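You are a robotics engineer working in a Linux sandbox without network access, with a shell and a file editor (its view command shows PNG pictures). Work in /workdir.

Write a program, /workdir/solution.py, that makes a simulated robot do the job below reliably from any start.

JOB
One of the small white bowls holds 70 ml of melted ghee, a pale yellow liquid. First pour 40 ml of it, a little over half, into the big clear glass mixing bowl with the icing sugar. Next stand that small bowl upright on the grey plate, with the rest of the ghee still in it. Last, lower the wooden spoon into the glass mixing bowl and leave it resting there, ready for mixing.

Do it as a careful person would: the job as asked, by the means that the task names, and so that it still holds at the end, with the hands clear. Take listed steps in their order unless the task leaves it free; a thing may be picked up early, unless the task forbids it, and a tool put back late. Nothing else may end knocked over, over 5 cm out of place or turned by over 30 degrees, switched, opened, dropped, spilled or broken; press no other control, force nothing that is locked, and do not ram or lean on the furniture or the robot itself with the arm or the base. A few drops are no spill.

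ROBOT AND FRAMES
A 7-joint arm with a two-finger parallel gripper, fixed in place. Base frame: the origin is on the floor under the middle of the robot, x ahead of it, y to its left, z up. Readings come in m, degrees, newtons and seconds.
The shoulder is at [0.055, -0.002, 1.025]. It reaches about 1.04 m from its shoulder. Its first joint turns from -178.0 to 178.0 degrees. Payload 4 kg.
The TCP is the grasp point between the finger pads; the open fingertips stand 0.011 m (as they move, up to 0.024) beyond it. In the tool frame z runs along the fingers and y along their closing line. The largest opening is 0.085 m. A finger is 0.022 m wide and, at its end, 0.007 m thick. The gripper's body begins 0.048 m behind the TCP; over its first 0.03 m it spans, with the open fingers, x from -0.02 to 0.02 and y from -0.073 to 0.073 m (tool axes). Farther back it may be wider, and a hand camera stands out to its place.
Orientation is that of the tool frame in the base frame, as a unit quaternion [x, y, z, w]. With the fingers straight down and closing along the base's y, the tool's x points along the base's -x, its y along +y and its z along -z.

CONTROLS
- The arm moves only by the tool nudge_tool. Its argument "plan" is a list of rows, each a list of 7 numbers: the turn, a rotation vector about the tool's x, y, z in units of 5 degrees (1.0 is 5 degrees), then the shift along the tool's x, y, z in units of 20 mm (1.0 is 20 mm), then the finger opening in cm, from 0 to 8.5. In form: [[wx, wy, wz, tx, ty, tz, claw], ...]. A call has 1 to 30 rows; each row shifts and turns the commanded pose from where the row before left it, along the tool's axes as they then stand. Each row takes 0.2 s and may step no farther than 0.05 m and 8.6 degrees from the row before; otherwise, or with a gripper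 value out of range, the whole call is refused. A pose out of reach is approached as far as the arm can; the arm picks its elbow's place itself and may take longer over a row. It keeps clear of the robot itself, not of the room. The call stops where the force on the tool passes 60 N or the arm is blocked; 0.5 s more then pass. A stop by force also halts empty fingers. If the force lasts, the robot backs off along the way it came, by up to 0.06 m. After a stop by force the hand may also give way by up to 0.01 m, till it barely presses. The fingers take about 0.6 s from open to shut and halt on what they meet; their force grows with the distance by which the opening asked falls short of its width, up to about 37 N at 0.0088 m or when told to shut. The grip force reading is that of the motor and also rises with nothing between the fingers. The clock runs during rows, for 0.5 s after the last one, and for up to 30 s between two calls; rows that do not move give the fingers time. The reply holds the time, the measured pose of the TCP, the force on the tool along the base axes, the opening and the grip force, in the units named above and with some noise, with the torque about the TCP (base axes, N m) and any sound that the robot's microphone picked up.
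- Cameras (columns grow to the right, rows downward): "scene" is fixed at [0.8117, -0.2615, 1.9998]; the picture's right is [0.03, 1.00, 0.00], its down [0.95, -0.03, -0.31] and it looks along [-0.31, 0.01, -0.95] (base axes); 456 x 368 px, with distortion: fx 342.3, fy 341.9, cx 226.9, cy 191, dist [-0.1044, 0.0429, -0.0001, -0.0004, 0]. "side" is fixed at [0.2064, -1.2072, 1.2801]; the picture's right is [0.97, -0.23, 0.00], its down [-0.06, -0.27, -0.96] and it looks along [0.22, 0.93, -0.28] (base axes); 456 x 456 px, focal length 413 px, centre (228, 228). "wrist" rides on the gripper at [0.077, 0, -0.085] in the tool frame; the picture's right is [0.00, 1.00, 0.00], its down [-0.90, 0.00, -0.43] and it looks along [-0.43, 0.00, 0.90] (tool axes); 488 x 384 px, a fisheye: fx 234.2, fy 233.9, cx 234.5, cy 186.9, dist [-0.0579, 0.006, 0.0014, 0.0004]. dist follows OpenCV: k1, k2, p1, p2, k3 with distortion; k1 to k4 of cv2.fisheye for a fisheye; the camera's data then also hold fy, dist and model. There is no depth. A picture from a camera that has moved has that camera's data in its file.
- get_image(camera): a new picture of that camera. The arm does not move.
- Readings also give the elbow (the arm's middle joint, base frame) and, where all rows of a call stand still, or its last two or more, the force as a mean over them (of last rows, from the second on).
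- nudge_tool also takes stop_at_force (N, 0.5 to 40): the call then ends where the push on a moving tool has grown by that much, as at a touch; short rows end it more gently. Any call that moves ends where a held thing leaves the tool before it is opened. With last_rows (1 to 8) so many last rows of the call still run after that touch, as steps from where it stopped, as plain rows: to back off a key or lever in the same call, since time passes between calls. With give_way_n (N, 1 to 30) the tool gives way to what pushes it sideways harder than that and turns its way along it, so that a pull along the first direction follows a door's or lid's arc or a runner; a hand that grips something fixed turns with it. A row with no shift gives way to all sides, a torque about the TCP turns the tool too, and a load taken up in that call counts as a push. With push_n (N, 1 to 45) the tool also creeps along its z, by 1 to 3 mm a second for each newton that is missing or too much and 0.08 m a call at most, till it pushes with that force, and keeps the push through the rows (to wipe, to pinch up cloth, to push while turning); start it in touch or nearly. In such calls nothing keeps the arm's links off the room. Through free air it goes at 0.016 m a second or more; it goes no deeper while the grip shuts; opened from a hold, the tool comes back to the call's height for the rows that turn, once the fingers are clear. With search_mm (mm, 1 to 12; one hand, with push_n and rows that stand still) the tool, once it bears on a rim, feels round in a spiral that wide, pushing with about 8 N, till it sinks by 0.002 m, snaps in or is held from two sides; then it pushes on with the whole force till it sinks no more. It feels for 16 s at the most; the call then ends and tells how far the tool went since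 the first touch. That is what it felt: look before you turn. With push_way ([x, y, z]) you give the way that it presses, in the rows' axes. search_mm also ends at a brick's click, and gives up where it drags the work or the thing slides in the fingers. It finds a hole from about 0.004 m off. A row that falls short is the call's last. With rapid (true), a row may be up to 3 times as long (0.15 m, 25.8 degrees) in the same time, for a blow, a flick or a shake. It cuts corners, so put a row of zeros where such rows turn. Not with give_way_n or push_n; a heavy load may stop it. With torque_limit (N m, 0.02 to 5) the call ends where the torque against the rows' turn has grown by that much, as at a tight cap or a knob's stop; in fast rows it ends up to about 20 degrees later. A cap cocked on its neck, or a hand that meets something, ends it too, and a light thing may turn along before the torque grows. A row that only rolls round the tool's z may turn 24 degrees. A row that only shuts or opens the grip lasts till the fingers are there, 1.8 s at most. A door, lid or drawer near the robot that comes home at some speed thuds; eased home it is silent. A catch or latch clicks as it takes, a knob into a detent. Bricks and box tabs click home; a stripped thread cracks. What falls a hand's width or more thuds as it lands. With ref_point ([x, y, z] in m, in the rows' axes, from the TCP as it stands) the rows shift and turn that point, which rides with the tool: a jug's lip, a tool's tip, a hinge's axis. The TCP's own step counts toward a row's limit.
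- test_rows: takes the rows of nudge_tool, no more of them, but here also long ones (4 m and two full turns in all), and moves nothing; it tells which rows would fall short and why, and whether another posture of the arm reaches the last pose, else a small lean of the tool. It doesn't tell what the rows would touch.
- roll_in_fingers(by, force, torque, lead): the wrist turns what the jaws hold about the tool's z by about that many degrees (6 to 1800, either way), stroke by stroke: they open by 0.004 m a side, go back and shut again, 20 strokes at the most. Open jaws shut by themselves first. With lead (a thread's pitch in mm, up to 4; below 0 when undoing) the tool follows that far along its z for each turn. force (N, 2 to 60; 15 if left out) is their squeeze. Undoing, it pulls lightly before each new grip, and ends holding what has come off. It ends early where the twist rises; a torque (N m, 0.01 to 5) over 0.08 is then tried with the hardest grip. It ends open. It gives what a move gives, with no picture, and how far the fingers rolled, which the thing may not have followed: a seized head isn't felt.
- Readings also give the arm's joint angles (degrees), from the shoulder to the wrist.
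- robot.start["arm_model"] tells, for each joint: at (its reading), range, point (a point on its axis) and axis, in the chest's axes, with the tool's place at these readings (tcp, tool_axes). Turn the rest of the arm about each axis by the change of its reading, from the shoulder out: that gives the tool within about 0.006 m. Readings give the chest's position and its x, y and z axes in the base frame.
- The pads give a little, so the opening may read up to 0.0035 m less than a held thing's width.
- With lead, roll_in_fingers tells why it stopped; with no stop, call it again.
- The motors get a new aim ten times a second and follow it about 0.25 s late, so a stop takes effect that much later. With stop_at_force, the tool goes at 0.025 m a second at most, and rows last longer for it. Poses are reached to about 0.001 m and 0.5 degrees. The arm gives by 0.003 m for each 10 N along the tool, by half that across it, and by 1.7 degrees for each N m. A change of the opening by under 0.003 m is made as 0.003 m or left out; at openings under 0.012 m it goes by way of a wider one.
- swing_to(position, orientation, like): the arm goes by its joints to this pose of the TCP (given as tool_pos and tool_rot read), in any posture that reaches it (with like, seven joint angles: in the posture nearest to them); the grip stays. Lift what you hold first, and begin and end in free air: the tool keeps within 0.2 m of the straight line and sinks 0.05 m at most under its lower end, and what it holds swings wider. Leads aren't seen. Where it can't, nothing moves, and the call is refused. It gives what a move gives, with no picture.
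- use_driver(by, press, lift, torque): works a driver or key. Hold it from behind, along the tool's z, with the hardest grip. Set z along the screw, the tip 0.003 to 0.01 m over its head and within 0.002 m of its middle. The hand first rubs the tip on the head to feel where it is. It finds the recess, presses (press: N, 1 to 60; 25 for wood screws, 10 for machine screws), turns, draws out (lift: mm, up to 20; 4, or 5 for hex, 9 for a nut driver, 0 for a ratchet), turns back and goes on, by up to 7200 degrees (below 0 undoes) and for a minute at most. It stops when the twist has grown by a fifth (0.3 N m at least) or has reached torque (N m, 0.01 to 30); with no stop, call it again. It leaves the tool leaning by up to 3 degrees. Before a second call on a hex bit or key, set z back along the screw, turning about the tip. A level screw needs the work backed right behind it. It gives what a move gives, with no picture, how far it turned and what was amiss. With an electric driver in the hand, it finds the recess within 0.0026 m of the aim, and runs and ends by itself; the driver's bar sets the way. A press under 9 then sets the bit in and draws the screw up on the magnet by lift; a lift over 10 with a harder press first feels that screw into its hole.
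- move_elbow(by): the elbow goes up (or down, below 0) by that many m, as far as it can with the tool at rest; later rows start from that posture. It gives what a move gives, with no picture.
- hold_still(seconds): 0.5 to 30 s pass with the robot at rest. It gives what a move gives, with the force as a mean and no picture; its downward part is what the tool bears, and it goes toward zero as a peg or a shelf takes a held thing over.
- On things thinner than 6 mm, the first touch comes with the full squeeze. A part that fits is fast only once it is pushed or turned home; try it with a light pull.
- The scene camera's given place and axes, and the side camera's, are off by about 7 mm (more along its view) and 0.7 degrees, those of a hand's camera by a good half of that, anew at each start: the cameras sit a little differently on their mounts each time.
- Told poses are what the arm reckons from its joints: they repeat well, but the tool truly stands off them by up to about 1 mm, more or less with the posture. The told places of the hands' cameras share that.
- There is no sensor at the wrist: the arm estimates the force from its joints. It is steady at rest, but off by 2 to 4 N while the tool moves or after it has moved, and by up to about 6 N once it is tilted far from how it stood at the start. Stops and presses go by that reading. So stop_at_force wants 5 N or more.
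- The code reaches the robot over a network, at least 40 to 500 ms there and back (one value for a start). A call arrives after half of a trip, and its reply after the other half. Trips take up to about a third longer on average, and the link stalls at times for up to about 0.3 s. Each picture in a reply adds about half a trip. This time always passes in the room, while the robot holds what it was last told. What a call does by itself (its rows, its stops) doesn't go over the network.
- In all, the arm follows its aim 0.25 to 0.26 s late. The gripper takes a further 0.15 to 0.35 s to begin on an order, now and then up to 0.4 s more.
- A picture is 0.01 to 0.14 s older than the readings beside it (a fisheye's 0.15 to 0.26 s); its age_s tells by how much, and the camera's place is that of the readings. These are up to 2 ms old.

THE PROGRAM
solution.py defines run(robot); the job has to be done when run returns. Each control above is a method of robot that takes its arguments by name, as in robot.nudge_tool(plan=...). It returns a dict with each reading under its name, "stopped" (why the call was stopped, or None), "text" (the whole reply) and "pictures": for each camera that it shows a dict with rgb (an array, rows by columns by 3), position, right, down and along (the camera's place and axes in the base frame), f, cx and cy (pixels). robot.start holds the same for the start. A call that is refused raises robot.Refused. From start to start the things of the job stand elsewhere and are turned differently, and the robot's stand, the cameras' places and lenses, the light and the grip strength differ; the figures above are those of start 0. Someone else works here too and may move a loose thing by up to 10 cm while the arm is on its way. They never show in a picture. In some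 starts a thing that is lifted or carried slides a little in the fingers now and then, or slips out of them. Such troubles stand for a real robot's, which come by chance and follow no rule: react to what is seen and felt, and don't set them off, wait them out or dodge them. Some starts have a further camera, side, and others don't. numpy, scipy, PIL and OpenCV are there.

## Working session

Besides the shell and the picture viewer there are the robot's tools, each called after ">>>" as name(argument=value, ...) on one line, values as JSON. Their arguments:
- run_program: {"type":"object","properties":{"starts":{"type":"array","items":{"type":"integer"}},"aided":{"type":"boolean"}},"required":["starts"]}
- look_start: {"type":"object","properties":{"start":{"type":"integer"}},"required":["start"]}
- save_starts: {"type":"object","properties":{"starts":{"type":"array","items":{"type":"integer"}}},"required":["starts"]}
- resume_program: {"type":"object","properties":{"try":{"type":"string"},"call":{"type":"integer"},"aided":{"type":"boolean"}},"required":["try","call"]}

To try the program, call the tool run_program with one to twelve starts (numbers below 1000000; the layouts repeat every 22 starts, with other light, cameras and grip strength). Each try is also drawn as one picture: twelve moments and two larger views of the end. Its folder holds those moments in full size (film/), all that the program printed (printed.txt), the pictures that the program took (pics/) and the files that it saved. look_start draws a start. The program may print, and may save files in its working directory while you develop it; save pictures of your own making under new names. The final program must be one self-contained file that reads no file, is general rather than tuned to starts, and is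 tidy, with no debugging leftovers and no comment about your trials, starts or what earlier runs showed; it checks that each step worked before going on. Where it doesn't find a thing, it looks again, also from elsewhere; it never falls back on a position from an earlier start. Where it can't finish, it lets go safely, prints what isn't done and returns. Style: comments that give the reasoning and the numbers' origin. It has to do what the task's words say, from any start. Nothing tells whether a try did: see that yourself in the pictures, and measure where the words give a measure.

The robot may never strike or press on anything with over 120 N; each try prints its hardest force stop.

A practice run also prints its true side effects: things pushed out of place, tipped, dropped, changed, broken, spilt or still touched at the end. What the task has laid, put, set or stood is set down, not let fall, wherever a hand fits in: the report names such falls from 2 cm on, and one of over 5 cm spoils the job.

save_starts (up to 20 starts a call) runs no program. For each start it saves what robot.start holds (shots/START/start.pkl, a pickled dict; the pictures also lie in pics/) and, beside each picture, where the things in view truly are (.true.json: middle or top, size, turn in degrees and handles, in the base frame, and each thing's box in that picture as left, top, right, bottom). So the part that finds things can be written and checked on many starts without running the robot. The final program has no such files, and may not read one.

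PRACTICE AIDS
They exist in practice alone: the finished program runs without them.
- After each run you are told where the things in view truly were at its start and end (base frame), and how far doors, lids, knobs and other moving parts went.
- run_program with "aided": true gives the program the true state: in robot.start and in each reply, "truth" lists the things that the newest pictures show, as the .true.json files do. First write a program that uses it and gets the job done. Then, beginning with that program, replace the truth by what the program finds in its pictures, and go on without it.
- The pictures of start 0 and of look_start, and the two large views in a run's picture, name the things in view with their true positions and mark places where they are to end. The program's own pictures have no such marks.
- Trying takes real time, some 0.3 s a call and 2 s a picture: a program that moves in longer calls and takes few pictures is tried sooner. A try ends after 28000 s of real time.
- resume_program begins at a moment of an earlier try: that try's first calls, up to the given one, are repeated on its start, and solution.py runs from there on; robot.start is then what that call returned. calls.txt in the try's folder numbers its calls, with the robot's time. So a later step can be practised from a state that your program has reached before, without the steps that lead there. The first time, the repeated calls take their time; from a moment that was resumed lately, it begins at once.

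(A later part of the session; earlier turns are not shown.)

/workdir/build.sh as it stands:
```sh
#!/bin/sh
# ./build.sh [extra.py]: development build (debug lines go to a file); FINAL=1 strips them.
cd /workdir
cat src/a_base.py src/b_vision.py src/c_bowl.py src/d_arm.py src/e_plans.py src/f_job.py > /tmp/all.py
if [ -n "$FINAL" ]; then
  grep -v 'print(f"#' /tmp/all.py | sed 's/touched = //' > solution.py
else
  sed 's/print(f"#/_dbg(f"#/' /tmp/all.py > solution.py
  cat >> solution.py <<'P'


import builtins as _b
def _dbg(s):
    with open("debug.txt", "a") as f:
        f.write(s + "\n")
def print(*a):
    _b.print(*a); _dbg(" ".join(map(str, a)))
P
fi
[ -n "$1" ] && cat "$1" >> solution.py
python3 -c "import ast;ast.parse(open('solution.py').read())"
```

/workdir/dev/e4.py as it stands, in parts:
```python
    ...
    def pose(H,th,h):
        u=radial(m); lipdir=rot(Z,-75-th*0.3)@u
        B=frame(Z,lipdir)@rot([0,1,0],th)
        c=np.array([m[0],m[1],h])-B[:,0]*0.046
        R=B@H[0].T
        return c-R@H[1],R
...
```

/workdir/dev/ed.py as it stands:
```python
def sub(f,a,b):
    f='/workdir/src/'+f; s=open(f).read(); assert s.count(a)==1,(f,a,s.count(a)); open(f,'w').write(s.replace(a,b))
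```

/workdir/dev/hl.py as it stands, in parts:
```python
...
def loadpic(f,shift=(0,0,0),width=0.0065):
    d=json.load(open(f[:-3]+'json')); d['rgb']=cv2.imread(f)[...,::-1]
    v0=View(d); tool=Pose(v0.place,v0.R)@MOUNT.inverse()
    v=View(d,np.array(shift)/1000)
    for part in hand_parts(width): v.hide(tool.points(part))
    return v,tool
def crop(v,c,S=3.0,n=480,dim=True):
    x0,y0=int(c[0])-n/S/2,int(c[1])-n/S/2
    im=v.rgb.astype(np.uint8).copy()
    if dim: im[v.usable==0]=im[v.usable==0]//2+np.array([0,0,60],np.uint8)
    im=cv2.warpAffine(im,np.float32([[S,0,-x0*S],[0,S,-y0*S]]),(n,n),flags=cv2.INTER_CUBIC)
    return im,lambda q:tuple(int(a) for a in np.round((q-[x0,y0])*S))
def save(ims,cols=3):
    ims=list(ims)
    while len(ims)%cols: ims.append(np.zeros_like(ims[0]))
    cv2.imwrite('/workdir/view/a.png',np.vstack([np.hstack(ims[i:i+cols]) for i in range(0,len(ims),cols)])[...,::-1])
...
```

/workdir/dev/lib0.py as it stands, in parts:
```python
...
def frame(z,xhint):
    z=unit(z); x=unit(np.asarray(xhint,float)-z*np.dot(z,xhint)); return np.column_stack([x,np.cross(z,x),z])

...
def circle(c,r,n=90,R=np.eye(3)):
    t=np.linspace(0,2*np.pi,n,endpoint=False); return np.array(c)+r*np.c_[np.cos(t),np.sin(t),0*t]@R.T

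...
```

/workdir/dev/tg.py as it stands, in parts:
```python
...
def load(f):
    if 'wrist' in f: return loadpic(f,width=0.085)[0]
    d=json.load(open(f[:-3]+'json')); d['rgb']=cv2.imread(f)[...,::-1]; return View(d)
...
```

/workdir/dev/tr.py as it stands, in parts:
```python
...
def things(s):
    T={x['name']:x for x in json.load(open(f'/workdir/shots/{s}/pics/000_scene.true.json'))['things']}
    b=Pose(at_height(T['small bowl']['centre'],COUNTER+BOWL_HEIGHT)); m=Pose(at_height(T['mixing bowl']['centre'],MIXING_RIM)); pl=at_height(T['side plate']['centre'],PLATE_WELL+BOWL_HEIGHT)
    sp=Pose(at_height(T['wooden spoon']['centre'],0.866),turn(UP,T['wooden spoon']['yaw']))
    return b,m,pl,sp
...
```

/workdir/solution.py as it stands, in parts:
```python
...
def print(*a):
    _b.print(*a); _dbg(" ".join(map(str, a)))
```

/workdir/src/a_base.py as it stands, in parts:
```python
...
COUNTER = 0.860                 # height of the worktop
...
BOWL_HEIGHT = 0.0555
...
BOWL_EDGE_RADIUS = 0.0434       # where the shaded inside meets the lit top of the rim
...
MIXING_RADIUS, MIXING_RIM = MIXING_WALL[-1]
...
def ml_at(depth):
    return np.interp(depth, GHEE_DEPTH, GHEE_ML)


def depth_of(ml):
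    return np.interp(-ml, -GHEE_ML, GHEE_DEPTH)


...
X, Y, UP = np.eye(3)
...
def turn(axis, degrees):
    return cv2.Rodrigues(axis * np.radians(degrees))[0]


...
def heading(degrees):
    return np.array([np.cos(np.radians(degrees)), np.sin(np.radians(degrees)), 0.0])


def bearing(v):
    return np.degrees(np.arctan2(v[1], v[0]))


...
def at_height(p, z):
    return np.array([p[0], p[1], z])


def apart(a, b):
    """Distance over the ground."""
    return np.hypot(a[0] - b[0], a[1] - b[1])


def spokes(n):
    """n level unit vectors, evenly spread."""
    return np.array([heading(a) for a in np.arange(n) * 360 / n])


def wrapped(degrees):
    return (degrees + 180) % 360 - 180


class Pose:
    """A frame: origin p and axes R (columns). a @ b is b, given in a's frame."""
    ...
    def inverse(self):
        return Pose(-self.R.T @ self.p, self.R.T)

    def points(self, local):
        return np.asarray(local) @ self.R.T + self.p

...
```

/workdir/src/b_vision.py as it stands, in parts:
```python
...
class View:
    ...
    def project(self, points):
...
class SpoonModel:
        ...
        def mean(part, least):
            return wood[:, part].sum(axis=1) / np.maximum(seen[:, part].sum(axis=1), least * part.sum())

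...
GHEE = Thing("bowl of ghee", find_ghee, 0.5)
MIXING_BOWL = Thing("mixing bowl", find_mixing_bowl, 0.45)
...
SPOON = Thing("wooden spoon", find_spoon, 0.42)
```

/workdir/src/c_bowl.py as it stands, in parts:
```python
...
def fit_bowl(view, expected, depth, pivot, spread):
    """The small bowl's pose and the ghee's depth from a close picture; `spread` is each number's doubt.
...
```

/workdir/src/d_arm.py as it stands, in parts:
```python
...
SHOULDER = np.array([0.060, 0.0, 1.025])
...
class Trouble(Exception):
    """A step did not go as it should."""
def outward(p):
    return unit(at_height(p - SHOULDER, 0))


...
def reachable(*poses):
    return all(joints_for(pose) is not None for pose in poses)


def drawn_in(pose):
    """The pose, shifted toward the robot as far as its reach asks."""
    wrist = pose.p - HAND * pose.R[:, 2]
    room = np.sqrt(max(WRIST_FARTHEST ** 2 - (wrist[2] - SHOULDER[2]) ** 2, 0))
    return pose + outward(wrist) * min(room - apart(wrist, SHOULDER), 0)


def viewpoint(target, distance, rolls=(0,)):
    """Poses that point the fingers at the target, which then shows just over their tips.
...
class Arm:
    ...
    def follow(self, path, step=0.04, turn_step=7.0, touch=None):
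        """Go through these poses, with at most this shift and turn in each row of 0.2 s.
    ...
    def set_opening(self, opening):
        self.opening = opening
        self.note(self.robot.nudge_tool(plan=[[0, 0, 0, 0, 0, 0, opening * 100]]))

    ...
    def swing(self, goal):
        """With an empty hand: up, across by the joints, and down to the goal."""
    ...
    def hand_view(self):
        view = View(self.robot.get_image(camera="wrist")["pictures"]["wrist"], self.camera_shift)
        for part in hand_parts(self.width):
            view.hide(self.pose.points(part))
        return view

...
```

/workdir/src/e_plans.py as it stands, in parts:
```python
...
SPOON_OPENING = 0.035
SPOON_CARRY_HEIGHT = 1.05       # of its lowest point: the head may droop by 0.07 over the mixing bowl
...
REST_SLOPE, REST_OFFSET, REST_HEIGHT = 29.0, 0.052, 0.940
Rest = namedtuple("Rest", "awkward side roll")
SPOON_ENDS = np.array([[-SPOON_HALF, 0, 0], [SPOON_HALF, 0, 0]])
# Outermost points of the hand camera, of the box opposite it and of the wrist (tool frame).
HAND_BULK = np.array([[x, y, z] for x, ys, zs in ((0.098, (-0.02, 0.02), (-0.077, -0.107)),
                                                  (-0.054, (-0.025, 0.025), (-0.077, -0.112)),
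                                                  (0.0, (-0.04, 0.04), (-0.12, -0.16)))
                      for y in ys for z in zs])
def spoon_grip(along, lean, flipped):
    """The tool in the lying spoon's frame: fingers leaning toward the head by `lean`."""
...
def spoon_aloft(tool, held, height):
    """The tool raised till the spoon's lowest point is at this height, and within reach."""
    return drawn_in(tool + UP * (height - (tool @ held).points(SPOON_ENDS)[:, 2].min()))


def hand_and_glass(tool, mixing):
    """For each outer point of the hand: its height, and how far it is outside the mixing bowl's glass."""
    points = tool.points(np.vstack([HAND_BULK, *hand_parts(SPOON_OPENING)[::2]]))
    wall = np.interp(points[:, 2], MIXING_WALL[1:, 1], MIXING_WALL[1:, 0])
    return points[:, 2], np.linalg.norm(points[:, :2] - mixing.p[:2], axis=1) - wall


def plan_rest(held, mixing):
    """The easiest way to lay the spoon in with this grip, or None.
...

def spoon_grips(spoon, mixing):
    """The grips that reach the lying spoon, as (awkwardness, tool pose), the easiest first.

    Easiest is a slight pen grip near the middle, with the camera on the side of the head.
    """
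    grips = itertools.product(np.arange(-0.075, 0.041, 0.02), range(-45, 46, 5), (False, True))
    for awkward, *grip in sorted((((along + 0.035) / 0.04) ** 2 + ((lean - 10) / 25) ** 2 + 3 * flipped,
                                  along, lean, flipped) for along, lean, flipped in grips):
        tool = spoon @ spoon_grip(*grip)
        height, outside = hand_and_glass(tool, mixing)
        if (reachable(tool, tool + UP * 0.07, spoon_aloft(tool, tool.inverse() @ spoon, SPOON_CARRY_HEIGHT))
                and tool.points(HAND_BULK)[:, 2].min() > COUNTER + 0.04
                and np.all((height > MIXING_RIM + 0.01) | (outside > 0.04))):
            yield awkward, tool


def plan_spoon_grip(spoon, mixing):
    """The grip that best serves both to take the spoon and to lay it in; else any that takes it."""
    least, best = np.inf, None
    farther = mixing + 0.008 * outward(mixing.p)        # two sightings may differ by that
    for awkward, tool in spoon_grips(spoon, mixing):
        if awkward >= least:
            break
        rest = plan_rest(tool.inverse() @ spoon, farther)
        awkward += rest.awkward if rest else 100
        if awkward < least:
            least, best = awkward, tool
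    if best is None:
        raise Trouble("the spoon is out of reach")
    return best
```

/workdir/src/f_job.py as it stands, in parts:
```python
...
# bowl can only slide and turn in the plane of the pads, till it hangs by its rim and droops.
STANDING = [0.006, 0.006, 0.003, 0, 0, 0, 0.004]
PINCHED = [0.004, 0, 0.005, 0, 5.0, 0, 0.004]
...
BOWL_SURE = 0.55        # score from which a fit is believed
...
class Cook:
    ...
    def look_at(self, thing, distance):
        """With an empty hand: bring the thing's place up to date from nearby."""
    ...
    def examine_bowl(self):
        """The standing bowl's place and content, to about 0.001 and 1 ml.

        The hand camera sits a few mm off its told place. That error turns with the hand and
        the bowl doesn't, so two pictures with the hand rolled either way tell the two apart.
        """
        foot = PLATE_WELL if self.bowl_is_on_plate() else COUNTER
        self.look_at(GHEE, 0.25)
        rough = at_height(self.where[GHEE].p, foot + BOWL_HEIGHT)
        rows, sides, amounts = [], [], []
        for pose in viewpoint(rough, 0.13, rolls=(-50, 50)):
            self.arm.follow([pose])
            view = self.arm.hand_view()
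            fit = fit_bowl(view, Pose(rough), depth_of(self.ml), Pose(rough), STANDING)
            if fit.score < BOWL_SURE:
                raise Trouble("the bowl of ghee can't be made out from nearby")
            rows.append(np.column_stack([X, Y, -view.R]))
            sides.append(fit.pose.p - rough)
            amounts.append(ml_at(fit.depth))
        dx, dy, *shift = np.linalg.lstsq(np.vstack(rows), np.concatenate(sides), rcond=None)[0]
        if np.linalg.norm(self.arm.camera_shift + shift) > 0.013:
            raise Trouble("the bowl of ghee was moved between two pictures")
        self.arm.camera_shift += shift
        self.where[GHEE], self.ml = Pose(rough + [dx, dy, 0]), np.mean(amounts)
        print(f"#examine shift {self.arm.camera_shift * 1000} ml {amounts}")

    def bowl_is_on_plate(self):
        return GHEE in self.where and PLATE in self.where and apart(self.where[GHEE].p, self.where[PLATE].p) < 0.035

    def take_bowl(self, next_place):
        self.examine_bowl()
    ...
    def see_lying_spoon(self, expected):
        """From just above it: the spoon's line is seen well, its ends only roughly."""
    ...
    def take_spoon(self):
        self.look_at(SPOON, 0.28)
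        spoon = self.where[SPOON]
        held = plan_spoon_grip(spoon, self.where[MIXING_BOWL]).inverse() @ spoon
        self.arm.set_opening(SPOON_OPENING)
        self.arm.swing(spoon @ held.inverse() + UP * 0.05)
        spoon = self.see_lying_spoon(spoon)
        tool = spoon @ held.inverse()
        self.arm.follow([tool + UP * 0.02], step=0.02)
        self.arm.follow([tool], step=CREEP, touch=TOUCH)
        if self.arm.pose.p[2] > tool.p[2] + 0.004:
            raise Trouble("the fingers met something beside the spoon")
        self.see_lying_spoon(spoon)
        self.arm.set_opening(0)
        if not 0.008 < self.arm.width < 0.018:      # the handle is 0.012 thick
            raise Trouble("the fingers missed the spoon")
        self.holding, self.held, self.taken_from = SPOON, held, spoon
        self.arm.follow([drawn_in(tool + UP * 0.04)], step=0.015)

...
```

```bash
cd /workdir/dev; cat > t83.py <<'EOF'
from hl import *
import sys
sys.path.insert(0,'.')
d='/workdir/runs/020_start83/pics/'
t=json.load(open('/workdir/shots/83/pics/000_scene.true.json')) if glob.glob('/workdir/shots/83/pics/000_scene.true.json') else None
rough=np.array([0.886,-0.246,COUNTER+BOWL_HEIGHT])
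ims=[]
for pair in (('010','013'),('028','031'),('046','049')):
    rows=[];sides=[]
    for n in pair:
        v,tool=loadpic(d+n+'_wrist.png',width=0.085)
        fit=fit_bowl(v,Pose(rough),depth_of(70),Pose(rough),[0.006, 0.006, 0.003, 0, 0, 0, 0.004])
        print(n,fit.score,(fit.pose.p-rough)*1000,ml_at(fit.depth),tool.p*1000)
        rows.append(np.column_stack([X,Y,-v.R])); sides.append(fit.pose.p-rough)
        im,px=crop(v,v.project(fit.pose.p),2.5)
        for q in v.project(fit.pose.points(BOWL_EDGE_RADIUS*spokes(40))): cv2.circle(im,px(q),1,(255,0,0),-1)
        ims.append(im)
    A=np.vstack(rows)
    print(np.linalg.lstsq(A,np.concatenate(sides),rcond=None)[0]*1000, np.linalg.svd(A)[1]*100)
save(ims,3)
EOF
python3 t83.py; cat tr.py; python3 -c "
from tr import *
print(things(83))"; cat ../runs/020_start83/calls.txt | head -20; grep -h "#examine" ../runs/020_*/debug.txt ../runs/017_*/debug.txt| cut -c1-70
```

```text
010 1.0 [-4.5 -0.5  8.1] 68.48725509628471 [ 814.3 -223.2 1021.6]
013 0.9846041078920718 [ 0.3 -5.3 13.2] 69.99249132873689 [ 815.4 -224.1 1022.9]
[ 2.5 -7.8  5.1 -3.3 11.8] [188.7 181.4 141.4  84.3  66.3]
028 0.9986296477141204 [-4.5 -0.6  8.4] 68.76846418993632 [ 814.9 -222.5 1022. ]
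031 0.9959805523907695 [ 0.4 -5.6 13.4] 70.23222191353939 [ 815.7 -223.5 1021.9]
[ 2.6 -7.9  5.2 -3.2 12. ] [188.5 181.3 141.4  84.4  66.7]
046 0.9862549393265336 [-4.3 -0.3  7.9] 68.48464922226954 [ 815.3 -222.  1021.8]
049 0.9980864348234953 [ 0.4 -5.1 13.7] 71.382217463058 [ 815.4 -223.6 1022.4]
[ 2.7 -7.6  5.3 -3.2 11.9] [188.6 181.4 141.4  84.3  66.6]
exec(open('/workdir/dev/hl.py').read())
def things(s):
    T={x['name']:x for x in json.load(open(f'/workdir/shots/{s}/pics/000_scene.true.json'))['things']}
    b=Pose(at_height(T['small bowl']['centre'],COUNTER+BOWL_HEIGHT)); m=Pose(at_height(T['mixing bowl']['centre'],MIXING_RIM)); pl=at_height(T['side plate']['centre'],PLATE_WELL+BOWL_HEIGHT)
    sp=Pose(at_height(T['wooden spoon']['centre'],0.866),turn(UP,T['wooden spoon']['yaw']))
    return b,m,pl,sp
if __name__=='__main__':
  for s in range(22):
    b,m,pl,sp=things(s)
    tool=plan_pinch(b,0.0235,m,MIXING_BOWL); held=bowl_in_hand(tool,b); o=f'{s:2d} r {apart(m.p,SHOULDER):.2f} lean {angle_between(tool.R[:,2],-UP):.0f}: '
    for a in (-8,-4,0,4,8,12):
        h=Pose([0,0,0.015],turn(Y,a))@Pose([0,0,-0.015+0.003*(a!=0)])@held
        r=plan_pour(h,m,0.12)
        o+=f' | {a}: '+('none' if r is None else f'{apart(r.p+0.056*r.R[:,0],m.p)*1000:.0f} yaw {yaw_of(r):.0f} lean {angle_between((r@h.inverse()).R[:,2],-UP):.0f}')
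    print(o)
(<tr.Pose object at 0x7ff11d3a68b0>, <tr.Pose object at 0x7ff11d1c03b0>, array([ 0.4, -0.2,  0.9]), <tr.Pose object at 0x7ff11d117130>)
1 10.8 s swing_to
2 11.2 s get_image
3 15.2 s swing_to
4 15.6 s get_image
5 18.2 s swing_to
6 18.6 s get_image
7 21.3 s nudge_tool
8 21.8 s get_image
9 26.0 s nudge_tool
10 26.4 s get_image
11 28.7 s hold_still
12 29.8 s nudge_tool
13 31.5 s nudge_tool
14 32.6 s nudge_tool
15 36.4 s swing_to
16 36.9 s get_image
17 40.6 s swing_to
18 41.0 s get_image
19 43.5 s swing_to
20 43.9 s get_image
#examine shift [-1.79489263  3.3263132   5.35624437] ml [np.float64(69
#examine shift [ 2.07508708 -1.70991305 -3.76615717] ml [np.float64(70
#examine shift [-0.80475509  0.57447437  5.38523249] ml [np.float64(70
#examine shift [ 0.6033115  -1.59112025 -2.41487925] ml [np.float64(69
#examine shift [ 0.99516141 -1.4070336  -2.55586842] ml [np.float64(68
#examine shift [ 0.83996888 -0.96505207 -3.05315804] ml [np.float64(30
#examine shift [-0.09500994 -1.48814041  3.03569986] ml [np.float64(69
#examine shift [-1.29486446 -0.26906917  4.37458556] ml [np.float64(69
#examine shift [2.60366284 2.43231039 3.31900199] ml [np.float64(69.03
#examine shift [ 0.7468907  -0.32780979  4.08201378] ml [np.float64(70
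#examine shift [-0.34409713 -1.30866882  2.92235678] ml [np.float64(69
#examine shift [3.47804754 4.76904247 7.94840853] ml [np.float64(68.89
#examine shift [ 2.7609566  -0.85863142  3.34790747] ml [np.float64(70
#examine shift [-1.86756675  2.15335107 -4.05220498] ml [np.float64(69
#examine shift [-0.16334687  1.48164752 -3.83657932] ml [np.float64(28
#examine shift [3.62068071 2.99304299 4.20143604] ml [np.float64(69.62
#examine shift [ 1.76939044  1.14122293 -3.0357846 ] ml [np.float64(68
#examine shift [ 3.31820845 -2.33390447  2.09824199] ml [np.float64(68
#examine shift [ 2.68490537 -1.05821907  8.45480599] ml [np.float64(69
#examine shift [ 3.73461132 -1.83657443  7.42684747] ml [np.float64(39
#examine shift [-2.61326741  3.92040692  6.39300494] ml [np.float64(69
#examine shift [-3.92849497  2.70195598  0.78707935] ml [np.float64(70
#examine shift [-4.13691613  2.32407208  0.47322892] ml [np.float64(32
#examine shift [-2.06257139 -2.82472526  1.95061127] ml [np.float64(69
#examine shift [-2.60992711 -2.07300836  3.0488059 ] ml [np.float64(70
#examine shift [ 2.43799868  0.4236048  -0.15926193] ml [np.float64(70
#examine shift [ 0.0864645   0.09252519 -2.97043307] ml [np.float64(69
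#examine shift [ 0.97496058 -6.24165834  4.27958935] ml [np.float64(68
#examine shift [ 1.04140123 -5.87355028  4.0056662 ] ml [np.float64(30
```

View /workdir/view/a.png

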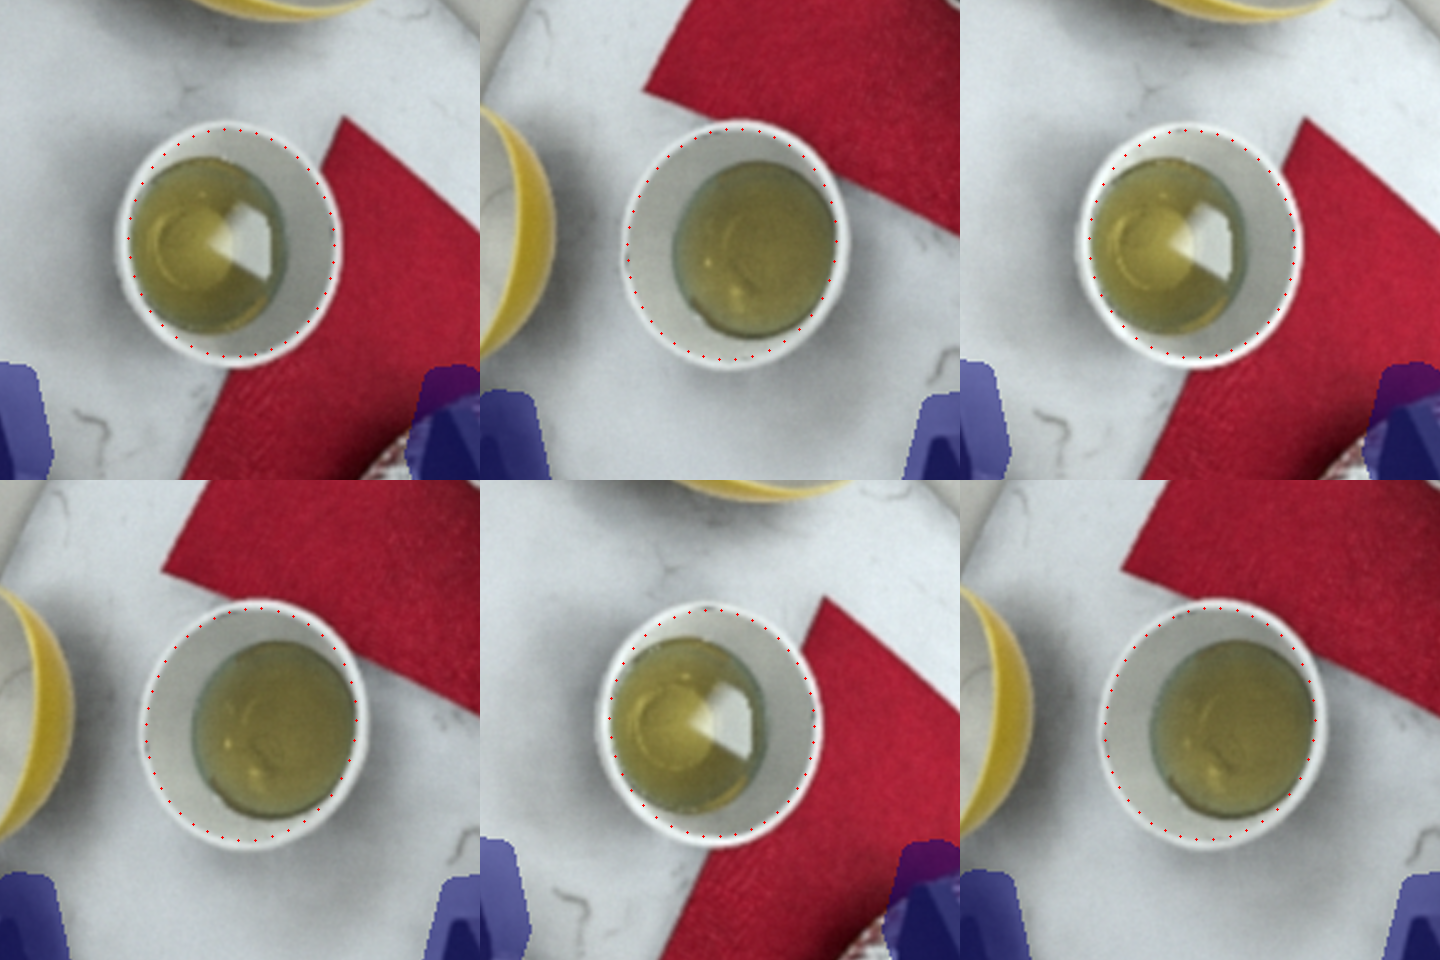

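```bash
cd /workdir/dev; cat ts.py; cat > treach.py <<'EOF'
from tr import *
rng=np.random.default_rng(0)
for s in list(range(22))+[81]:
    b,m,pl,sp=things(s)
    r=apart(sp.p,SHOULDER); rel=wrapped(bearing(sp.R[:,0])-bearing(outward(sp.p)))
    out=''
    for a in range(0,360,30):
        c=''
        for d in (0.06,0.1):
            q=sp+d*heading(a+bearing(outward(sp.p)))
            c+='.' if next(spoon_grips(q,m),None) else 'X'
        out+=' '+c
    print(f'{s:2d} {sp.p[:2]*1000} yaw {bearing(sp.R[:,0]):.0f} r {r:.2f} rel {rel:4.0f} {out}',flush=True)
EOF
time python3 treach.py; cat ../runs/020_start81/debug.txt | tail -30
```

```text
exec(open('/workdir/dev/tr.py').read().split("if __name__")[0])
for s in range(22):
    b,m,pl,sp=things(s); t0=time.time()
    try:
        tool=plan_spoon_grip(sp,m); held=tool.inverse()@sp; r=plan_rest(held,m); g=held.inverse()
        print(s,f"r {apart(sp.p,SHOULDER):.2f} along {g.p[0]*1000:.0f} lean {np.degrees(np.arcsin(g.R[0,2])):.0f} flip {g.R[0,0]<0:d} {r} yawrel {wrapped(bearing(sp.R[:,0])-bearing(outward(sp.p))):.0f} mix r {apart(m.p,SHOULDER):.2f} {time.time()-t0:.1f}s")
        if r is None:
            sp=sp+0.12*unit(at_height(pl-sp.p,0)); tool=plan_spoon_grip(sp,m); held=tool.inverse()@sp; r=plan_rest(held,m); g=held.inverse()
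            print('   ',f"r {apart(sp.p,SHOULDER):.2f} along {g.p[0]*1000:.0f} lean {np.degrees(np.arcsin(g.R[0,2])):.0f} flip {g.R[0,0]<0:d} {r}", min(apart(p, pl) for p in (sp.p, *sp.points(SPOON_ENDS))))
    except Trouble as e: print(s,e)
 0 [ 257. -504.] yaw -76 r 0.54 rel   -7  .. .. .. .. .. .. .. .. .. .. .. ..
 1 [ 411. -516.] yaw 163 r 0.62 rel -141  .. .. .. .. .. .. .. .. .. .. .. ..
 2 [ 306. -521.] yaw -138 r 0.58 rel  -73  .. .. .. .. .. .. .. .. .. .. .. ..
 3 [271.  14.] yaw -15 r 0.21 rel  -19  .. .. .. .. .. .. .. .. .. .. .. ..
 4 [319.  77.] yaw -24 r 0.27 rel  -41  .. .. .. .. .. .. .. .. .. .. .. ..
 5 [ 249. -354.] yaw 76 r 0.40 rel  138  .. .. .. .. .. .. .. .. .. .. .. ..
 6 [ 263. -673.] yaw 71 r 0.70 rel  144  .. .. .. .. .. .. .. .. .. .. .. ..
 7 [340.   9.] yaw -80 r 0.28 rel  -82  .. .. .. .. .. .. .. .. .. .. .. ..
 8 [646. 290.] yaw -171 r 0.65 rel  163  .. .. .. .. .. .. .. .. .. .. .. ..
 9 [ 406. -538.] yaw 89 r 0.64 rel  146  .. .. .. .. .. .. .. .. .. .. .. ..
10 [304. -98.] yaw -179 r 0.26 rel -157  .. .. .. .. .. .. .. .. .. .. .. ..
11 [ 318. -347.] yaw 114 r 0.43 rel  167  .. .. .. .. .. .. .. .. .. .. .. ..
12 [ 279. -547.] yaw 55 r 0.59 rel  123  .. .. .. .. .. .. .. .. .. .. .. ..
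13 [ 273. -686.] yaw 90 r 0.72 rel  163  .. .. .. .. .. .. .. .. .. .. .. ..
14 [ 376. -558.] yaw 87 r 0.64 rel  147  .. .. .. .. .. .. .. .. .. .. .. ..
15 [ 298. -727.] yaw 48 r 0.76 rel  120  XX XX XX XX .. .. .. .. .. .. XX XX
16 [ 288. -651.] yaw -116 r 0.69 rel  -45  .. .. .. .. .. .. .. .. .. .. .. ..
17 [ 345. -646.] yaw 95 r 0.71 rel  161  .. .. .. .. .. .. .. .. .. .. .. ..
18 [299.  62.] yaw 61 r 0.25 rel   46  .. .. .. .. .. .. .. .. .. .. .. ..
19 [ 298. -602.] yaw -89 r 0.65 rel  -21  .. .. .. .. .. .. .. .. .. .. .. ..
20 [ 112. -231.] yaw -153 r 0.24 rel  -76  .. .. .. .. .. .. .X .. .. .. .. ..
21 [ 304. -557.] yaw -134 r 0.61 rel  -68  .. .. .. .. .. .. .. .. .. .. .. ..
81 [ 298. -727.] yaw 48 r 0.76 rel  120  XX XX XX XX .. .. .. .. .. .. XX XX
Could not yet lay the spoon into the mixing bowl: the spoon is out of reach.
#spot mixing bowl 0.67 [ 806. -484.]
#spoon in 0.01
#spot wooden spoon 0.53 [ 301. -781.]
Could not yet lay the spoon into the mixing bowl: the spoon is out of reach.
#spot mixing bowl 0.67 [ 802. -484.]
#spoon in 0.01
#spot wooden spoon 0.54 [ 300. -783.]
Could not yet lay the spoon into the mixing bowl: the spoon is out of reach.
#spot mixing bowl 0.68 [ 798. -480.]
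#spoon in 0.02
#spot wooden spoon 0.54 [ 301. -782.]
Could not yet lay the spoon into the mixing bowl: the spoon is out of reach.
#spot mixing bowl 0.66 [ 794. -476.]
#spoon in 0.01
#spot wooden spoon 0.54 [ 300. -783.]
Could not yet lay the spoon into the mixing bowl: the spoon is out of reach.
#spot mixing bowl 0.67 [ 794. -476.]
#spoon in 0.01
#spot wooden spoon 0.54 [ 300. -782.]
Could not yet lay the spoon into the mixing bowl: the spoon is out of reach.
#spot mixing bowl 0.67 [ 802. -480.]
#spoon in 0.01
#spot wooden spoon 0.54 [ 300. -782.]
Could not yet lay the spoon into the mixing bowl: the spoon is out of reach.
#spot mixing bowl 0.66 [ 798. -480.]
#spoon in 0.02
#spot wooden spoon 0.54 [ 301. -783.]
Could not yet lay the spoon into the mixing bowl: the spoon is out of reach.
Not done: lay the spoon into the mixing bowl.
real	0m2.317s
user	0m2.458s
sys	0m0.044s
```

View /workdir/runs/020_start81/film.png

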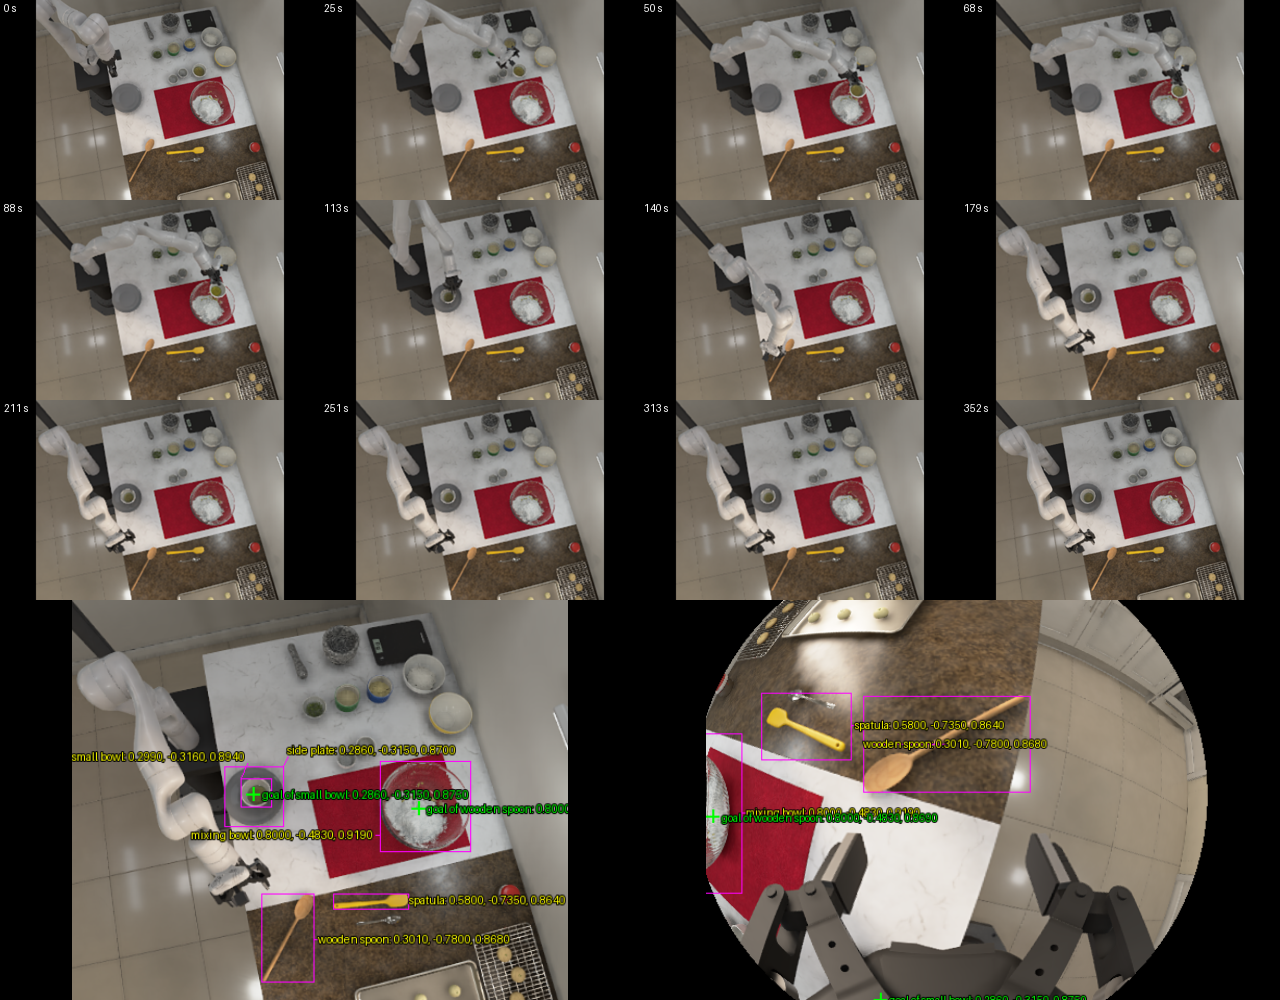

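```bash
cd /workdir/dev; cat > treach2.py <<'EOF'
from tr import *
def grips(spoon,mixing,alongs,leans,rolls):
    for roll,along,lean,fl in itertools.product(rolls,alongs,leans,(False,True)):
        tool=spoon@Pose([0,0,0],turn(X,roll))@spoon_grip(along,lean,fl)
        height, outside = hand_and_glass(tool, mixing)
        if (reachable(tool, tool + UP * 0.07, spoon_aloft(tool, tool.inverse() @ spoon, SPOON_CARRY_HEIGHT))
                and tool.points(HAND_BULK)[:, 2].min() > COUNTER + 0.04
                and np.all((height > MIXING_RIM + 0.01) | (outside > 0.04))):
            yield (round(along,3),lean,fl,roll)
b,m,pl,sp=things(15)
for name,alongs,leans,rolls in (('now',np.arange(-0.075,0.041,0.02),range(-45,46,5),(0,)),
   ('neck',np.arange(-0.075,0.07,0.02),range(-45,46,5),(0,)),
   ('neck55',np.arange(-0.075,0.07,0.02),range(-55,56,5),(0,)),
   ('neck roll8',np.arange(-0.075,0.07,0.02),range(-45,46,5),(0,-8,8)),
   ('neck roll12',np.arange(-0.075,0.07,0.02),range(-45,46,5),(0,-12,12)),
   ('roll12',np.arange(-0.075,0.041,0.02),range(-45,46,5),(0,-12,12)),
   ):
    out=''
    for dy in (0,-15,-30):
        s0=Pose(sp.p,turn(UP,dy)@sp.R)
        far=None
        for d in np.arange(-0.1,0.2,0.005):
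            g=next(grips(s0+d*outward(sp.p),m,alongs,leans,rolls),None)
            if g is None: break
            far=(round(d,3),g)
        out+=f' | dyaw {dy}: {far}'
    print(name,out)
EOF
python3 treach2.py; cd ..; grep -l "wooden spoon" runs/*/printed.txt | head -0; ls runs/020_start81; cat runs/020_start81/printed.txt | tail -5
```

```text
now  | dyaw 0: (np.float64(0.01), (np.float64(0.025), -40, True, 0)) | dyaw -15: (np.float64(-0.05), (np.float64(-0.055), -40, True, 0)) | dyaw -30: (np.float64(-0.09), (np.float64(-0.075), -40, True, 0))
neck  | dyaw 0: (np.float64(0.02), (np.float64(0.065), -40, True, 0)) | dyaw -15: (np.float64(-0.05), (np.float64(-0.055), -40, True, 0)) | dyaw -30: (np.float64(-0.09), (np.float64(-0.075), -40, True, 0))
neck55  | dyaw 0: (np.float64(0.02), (np.float64(0.065), -40, True, 0)) | dyaw -15: (np.float64(-0.05), (np.float64(-0.055), -40, True, 0)) | dyaw -30: (np.float64(-0.09), (np.float64(-0.075), -40, True, 0))
neck roll8  | dyaw 0: (np.float64(0.055), (np.float64(0.045), -40, True, -8)) | dyaw -15: (np.float64(-0.015), (np.float64(-0.075), -40, True, -8)) | dyaw -30: (np.float64(-0.05), (np.float64(-0.075), -40, True, -8))
neck roll12  | dyaw 0: (np.float64(0.075), (np.float64(0.065), -40, True, -12)) | dyaw -15: (np.float64(0.005), (np.float64(-0.055), -40, True, -12)) | dyaw -30: (np.float64(-0.025), (np.float64(-0.075), -25, False, -12))
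roll12  | dyaw 0: (np.float64(0.065), (np.float64(0.025), -40, True, -12)) | dyaw -15: (np.float64(0.005), (np.float64(-0.055), -40, True, -12)) | dyaw -30: (np.float64(-0.025), (np.float64(-0.075), -25, False, -12))
calls.txt
debug.txt
film
film.png
pics
printed.txt
solution.py
Could not yet lay the spoon into the mixing bowl: the spoon is out of reach.
Could not yet lay the spoon into the mixing bowl: the spoon is out of reach.
Could not yet lay the spoon into the mixing bowl: the spoon is out of reach.
Could not yet lay the spoon into the mixing bowl: the spoon is out of reach.
Not done: lay the spoon into the mixing bowl.
```

```bash
cd /workdir/dev; cat ed.py; cat > e1.py <<'EOF'
from ed import *
sub('e_plans','''Rest = namedtuple("Rest", "awkward side roll")
''','''Rest = namedtuple("Rest", "awkward side roll")
# `tool`: in the lying spoon's frame. `held`: the spoon in the tool frame, once the jaws are shut.
Grip = namedtuple("Grip", "awkward tool held opening")
''')
sub('e_plans','''    """The grips that reach the lying spoon, as (awkwardness, tool pose), the easiest first.

    Easiest is a slight pen grip near the middle, with the camera on the side of the head.
    """
    grips = itertools.product(np.arange(-0.075, 0.041, 0.02), range(-45, 46, 5), (False, True))
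    for awkward, *grip in sorted((((along + 0.035) / 0.04) ** 2 + ((lean - 10) / 25) ** 2 + 3 * flipped,
                                  along, lean, flipped) for along, lean, flipped in grips):
        tool = spoon @ spoon_grip(*grip)
        height, outside = hand_and_glass(tool, mixing)
        if (reachable(tool, tool + UP * 0.07, spoon_aloft(tool, tool.inverse() @ spoon, SPOON_CARRY_HEIGHT))
                and tool.points(HAND_BULK)[:, 2].min() > COUNTER + 0.04
                and np.all((height > MIXING_RIM + 0.01) | (outside > 0.04))):
            yield awkward, tool
''','''    """The grips that reach the lying spoon, the easiest first.

    Easiest is a slight pen grip near the middle, with the camera on the side of the head.
    With a `skew` the jaws stand aslant to the handle, and turn it as they shut.
    """
    grips = itertools.product(np.arange(-0.075, 0.041, 0.02), range(-45, 46, 5), (False, True))
    for awkward, along, *rest in sorted((((along + 0.035) / 0.04) ** 2 + ((lean - 10) / 25) ** 2 + 3 * flipped,
                                         along, lean, flipped) for along, lean, flipped in grips):
        held = spoon_grip(along, *rest).inverse()
        turned = Pose(along * X, turn(UP, skew)) @ Pose(-along * X)
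        tool = spoon @ turned @ held.inverse()
        height, outside = hand_and_glass(tool, mixing)
        if (reachable(tool, tool + UP * 0.07, spoon_aloft(tool, held, SPOON_CARRY_HEIGHT))
                and tool.points(HAND_BULK)[:, 2].min() > COUNTER + 0.04
                and np.all((height > MIXING_RIM + 0.01) | (outside > 0.04))):
            # Aslant, the handle takes up 0.0005 more of the opening for each degree.
            yield Grip(awkward, spoon.inverse() @ tool, held, SPOON_OPENING + 0.0005 * abs(skew))
''')
sub('e_plans','def spoon_grips(spoon, mixing):','def spoon_grips(spoon, mixing, skew):')
sub('e_plans','''    """The grip that best serves both to take the spoon and to lay it in; else any that takes it."""
    least, best = np.inf, None
    farther = mixing + 0.008 * outward(mixing.p)        # two sightings may differ by that
    for awkward, tool in spoon_grips(spoon, mixing):
        if awkward >= least:
            break
        rest = plan_rest(tool.inverse() @ spoon, farther)
        awkward += rest.awkward if rest else 100
        if awkward < least:
            least, best = awkward, tool
    if best is None:
        raise Trouble("the spoon is out of reach")
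    return best
''','''    """The grip that best serves both to take the spoon and to lay it in; else any that takes it.

    A spoon that lies far out and crosswise is only reached with a skew.
    """
    least, best = np.inf, None
    farther = mixing + 0.008 * outward(mixing.p)        # two sightings may differ by that
    for skew in (0, 12, -12, 24, -24, 36, -36):
        for grip in spoon_grips(spoon, mixing, skew):
            if grip.awkward >= least:
                break
            rest = plan_rest(grip.held, farther)
            awkward = grip.awkward + (rest.awkward if rest else 100)
            if awkward < least:
                least, best = awkward, grip
        if best:
            return best
    raise Trouble("the spoon is out of reach")
''')
sub('f_job','''        held = plan_spoon_grip(spoon, self.where[MIXING_BOWL]).inverse() @ spoon
        self.arm.set_opening(SPOON_OPENING)
        self.arm.swing(spoon @ held.inverse() + UP * 0.05)
        spoon = self.see_lying_spoon(spoon)
        tool = spoon @ held.inverse()
''','''        grip = plan_spoon_grip(spoon, self.where[MIXING_BOWL])
        self.arm.set_opening(grip.opening)
        self.arm.swing(spoon @ grip.tool + UP * 0.05)
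        spoon = self.see_lying_spoon(spoon)
        tool = drawn_in(spoon @ grip.tool)
''')
sub('f_job','self.holding, self.held, self.taken_from = SPOON, held, spoon','self.holding, self.held, self.taken_from = SPOON, grip.held, tool @ grip.held')
EOF
grep -n "def sub" -A8 ed.py
```

```text
def sub(f,a,b):
    f='/workdir/src/'+f; s=open(f).read(); assert s.count(a)==1,(f,a,s.count(a)); open(f,'w').write(s.replace(a,b))
1:def sub(f,a,b):
2-    f='/workdir/src/'+f; s=open(f).read(); assert s.count(a)==1,(f,a,s.count(a)); open(f,'w').write(s.replace(a,b))
```

```bash
cd /workdir/dev; sed -i "s/sub('e_plans'/sub('e_plans.py'/; s/sub('f_job'/sub('f_job.py'/; s/tool = drawn_in(spoon @ grip.tool)/tool = spoon @ grip.tool/" e1.py; cat >> e1.py <<'EOF'
sub('f_job.py','''        self.look_at(GHEE, 0.25)
        rough = at_height(self.where[GHEE].p, foot + BOWL_HEIGHT)
        rows, sides, amounts = [], [], []
        for pose in viewpoint(rough, 0.13, rolls=(-50, 50)):
            self.arm.follow([pose])
            view = self.arm.hand_view()
            fit = fit_bowl(view, Pose(rough), depth_of(self.ml), Pose(rough), STANDING)
            if fit.score < BOWL_SURE:
                raise Trouble("the bowl of ghee can't be made out from nearby")
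            rows.append(np.column_stack([X, Y, -view.R]))
            sides.append(fit.pose.p - rough)
            amounts.append(ml_at(fit.depth))
        dx, dy, *shift = np.linalg.lstsq(np.vstack(rows), np.concatenate(sides), rcond=None)[0]
        if np.linalg.norm(self.arm.camera_shift + shift) > 0.013:
            raise Trouble("the bowl of ghee was moved between two pictures")
        self.arm.camera_shift += shift
        self.where[GHEE], self.ml = Pose(rough + [dx, dy, 0]), np.mean(amounts)
        print(f"#examine shift {self.arm.camera_shift * 1000} ml {amounts}")
''','''        self.look_at(GHEE, 0.25)
        bowl = Pose(at_height(self.where[GHEE].p, foot + BOWL_HEIGHT))
        for _ in range(3):
            rows, sides, amounts = [], [], []
            for pose in viewpoint(bowl.p, 0.13, rolls=(-50, 50)):
                self.arm.follow([pose])
                view = self.arm.hand_view()
                fit = fit_bowl(view, bowl, depth_of(self.ml), bowl, UNEXAMINED)
                if fit.score < BOWL_SURE:
                    raise Trouble("the bowl of ghee can't be made out from nearby")
                rows.append(np.column_stack([X, Y, -view.R]))
                sides.append(fit.pose.p - bowl.p)
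                amounts.append(ml_at(fit.depth))
            dx, dy, *shift = np.linalg.lstsq(np.vstack(rows), np.concatenate(sides), rcond=None)[0]
            self.arm.camera_shift += shift
            bowl += [dx, dy, 0]
            print(f"#examine shift {self.arm.camera_shift * 1000} ml {amounts}")
            # A larger shift is checked: the bowl may have been moved between the two pictures.
            if np.linalg.norm(shift) < 0.007:
                self.where[GHEE], self.ml = bowl, np.mean(amounts)
                return
        raise Trouble("the pictures of the bowl of ghee disagree")
''')
sub('f_job.py','''STANDING = [0.006''','''UNEXAMINED = [0.008, 0.008, 0.006, 0, 0, 0, 0.004]
STANDING = [0.006''')
EOF
python3 e1.py; cat > treach.py <<'EOF'
from tr import *
for s in (15,20,6,13,17,16):
    b,m,pl,sp=things(s)
    out=''
    for a in range(0,360,30):
        c=''
        for d in (0.06,0.11):
            q=sp+d*heading(a+bearing(outward(sp.p)))
            t0=time.time()
            try:
                g=plan_spoon_grip(q,m); c+=f'{(g.opening-SPOON_OPENING)/0.006:.0f}'+('r' if plan_rest(g.held,m) else '-')
            except Trouble: c+='XX'
        out+=' '+c
    print(f'{s:2d} {out} {time.time()-t0:.1f}',flush=True)
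EOF
time python3 treach.py; cd ..; ./build.sh; cat runs/020_start81/calls.txt | sed -n 60,110p | tr '\n' ';'
```

```text
15  2r3- 2r3- 1-2- 1r1r 0r0r 0r0r 0r0r 0r0r 0r0r 0r0r 1r1- 1-2- 0.1
20  0r0r 0r0r 0r0r 0r0r 0r0r 0r0r 0r2- 0r0r 0r0r 0r0r 0r0r 0r0r 0.4
 6  0r0r 0r0r 0r0r 0r0r 0r0r 0r0r 0r0r 0r0r 0r0r 0r0r 0r0r 0r0r 0.2
13  0r0r 0r0r 0r0r 0r0r 0r0r 0r0r 0r0r 0r0r 0r0r 0r0r 0r0r 0r0r 0.3
17  0r0r 0r0r 0r0r 0r0r 0r0r 0r0r 0r0r 0r0r 0r0r 0r0r 0r0r 0r0r 0.4
16  0r0r 0r0r 0r0r 0r0r 0r0r 0r0r 0r0r 0r0r 0r0r 0r0r 0r0r 0r0r 0.0
60 118.5 s nudge_tool;61 118.8 s get_image;62 120.7 s nudge_tool;63 125.7 s swing_to;64 126.1 s get_image;65 130.4 s swing_to;66 131.4 s nudge_tool;67 131.8 s get_image;68 134.3 s nudge_tool;69 135.8 s nudge_tool;70 140.4 s swing_to;71 142.3 s nudge_tool;72 142.8 s get_image;73 144.4 s nudge_tool;74 147.6 s nudge_tool;75 147.9 s get_image;76 150.2 s hold_still;77 151.2 s nudge_tool;78 153.3 s nudge_tool;79 155.3 s nudge_tool;80 159.9 s swing_to;81 160.3 s get_image;82 164.1 s swing_to;83 165.2 s nudge_tool;84 165.6 s get_image;85 168.0 s hold_still;86 169.1 s nudge_tool;87 170.6 s nudge_tool;88 171.7 s nudge_tool;89 175.0 s swing_to;90 175.4 s get_image;91 178.9 s swing_to;92 179.9 s nudge_tool;93 180.3 s get_image;94 182.7 s hold_still;95 183.8 s nudge_tool;96 185.4 s nudge_tool;97 186.4 s nudge_tool;98 189.5 s swing_to;99 189.9 s get_image;100 193.3 s swing_to;101 194.4 s nudge_tool;102 194.8 s get_image;103 197.2 s hold_still;104 198.3 s nudge_tool;105 199.8 s nudge_tool;106 201.0 s nudge_tool;107 203.8 s swing_to;108 204.3 s get_image;109 207.6 s swing_to;110 208.6 s nudge_tool;
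real	0m43.347s
user	0m43.465s
sys	0m0.040s
```

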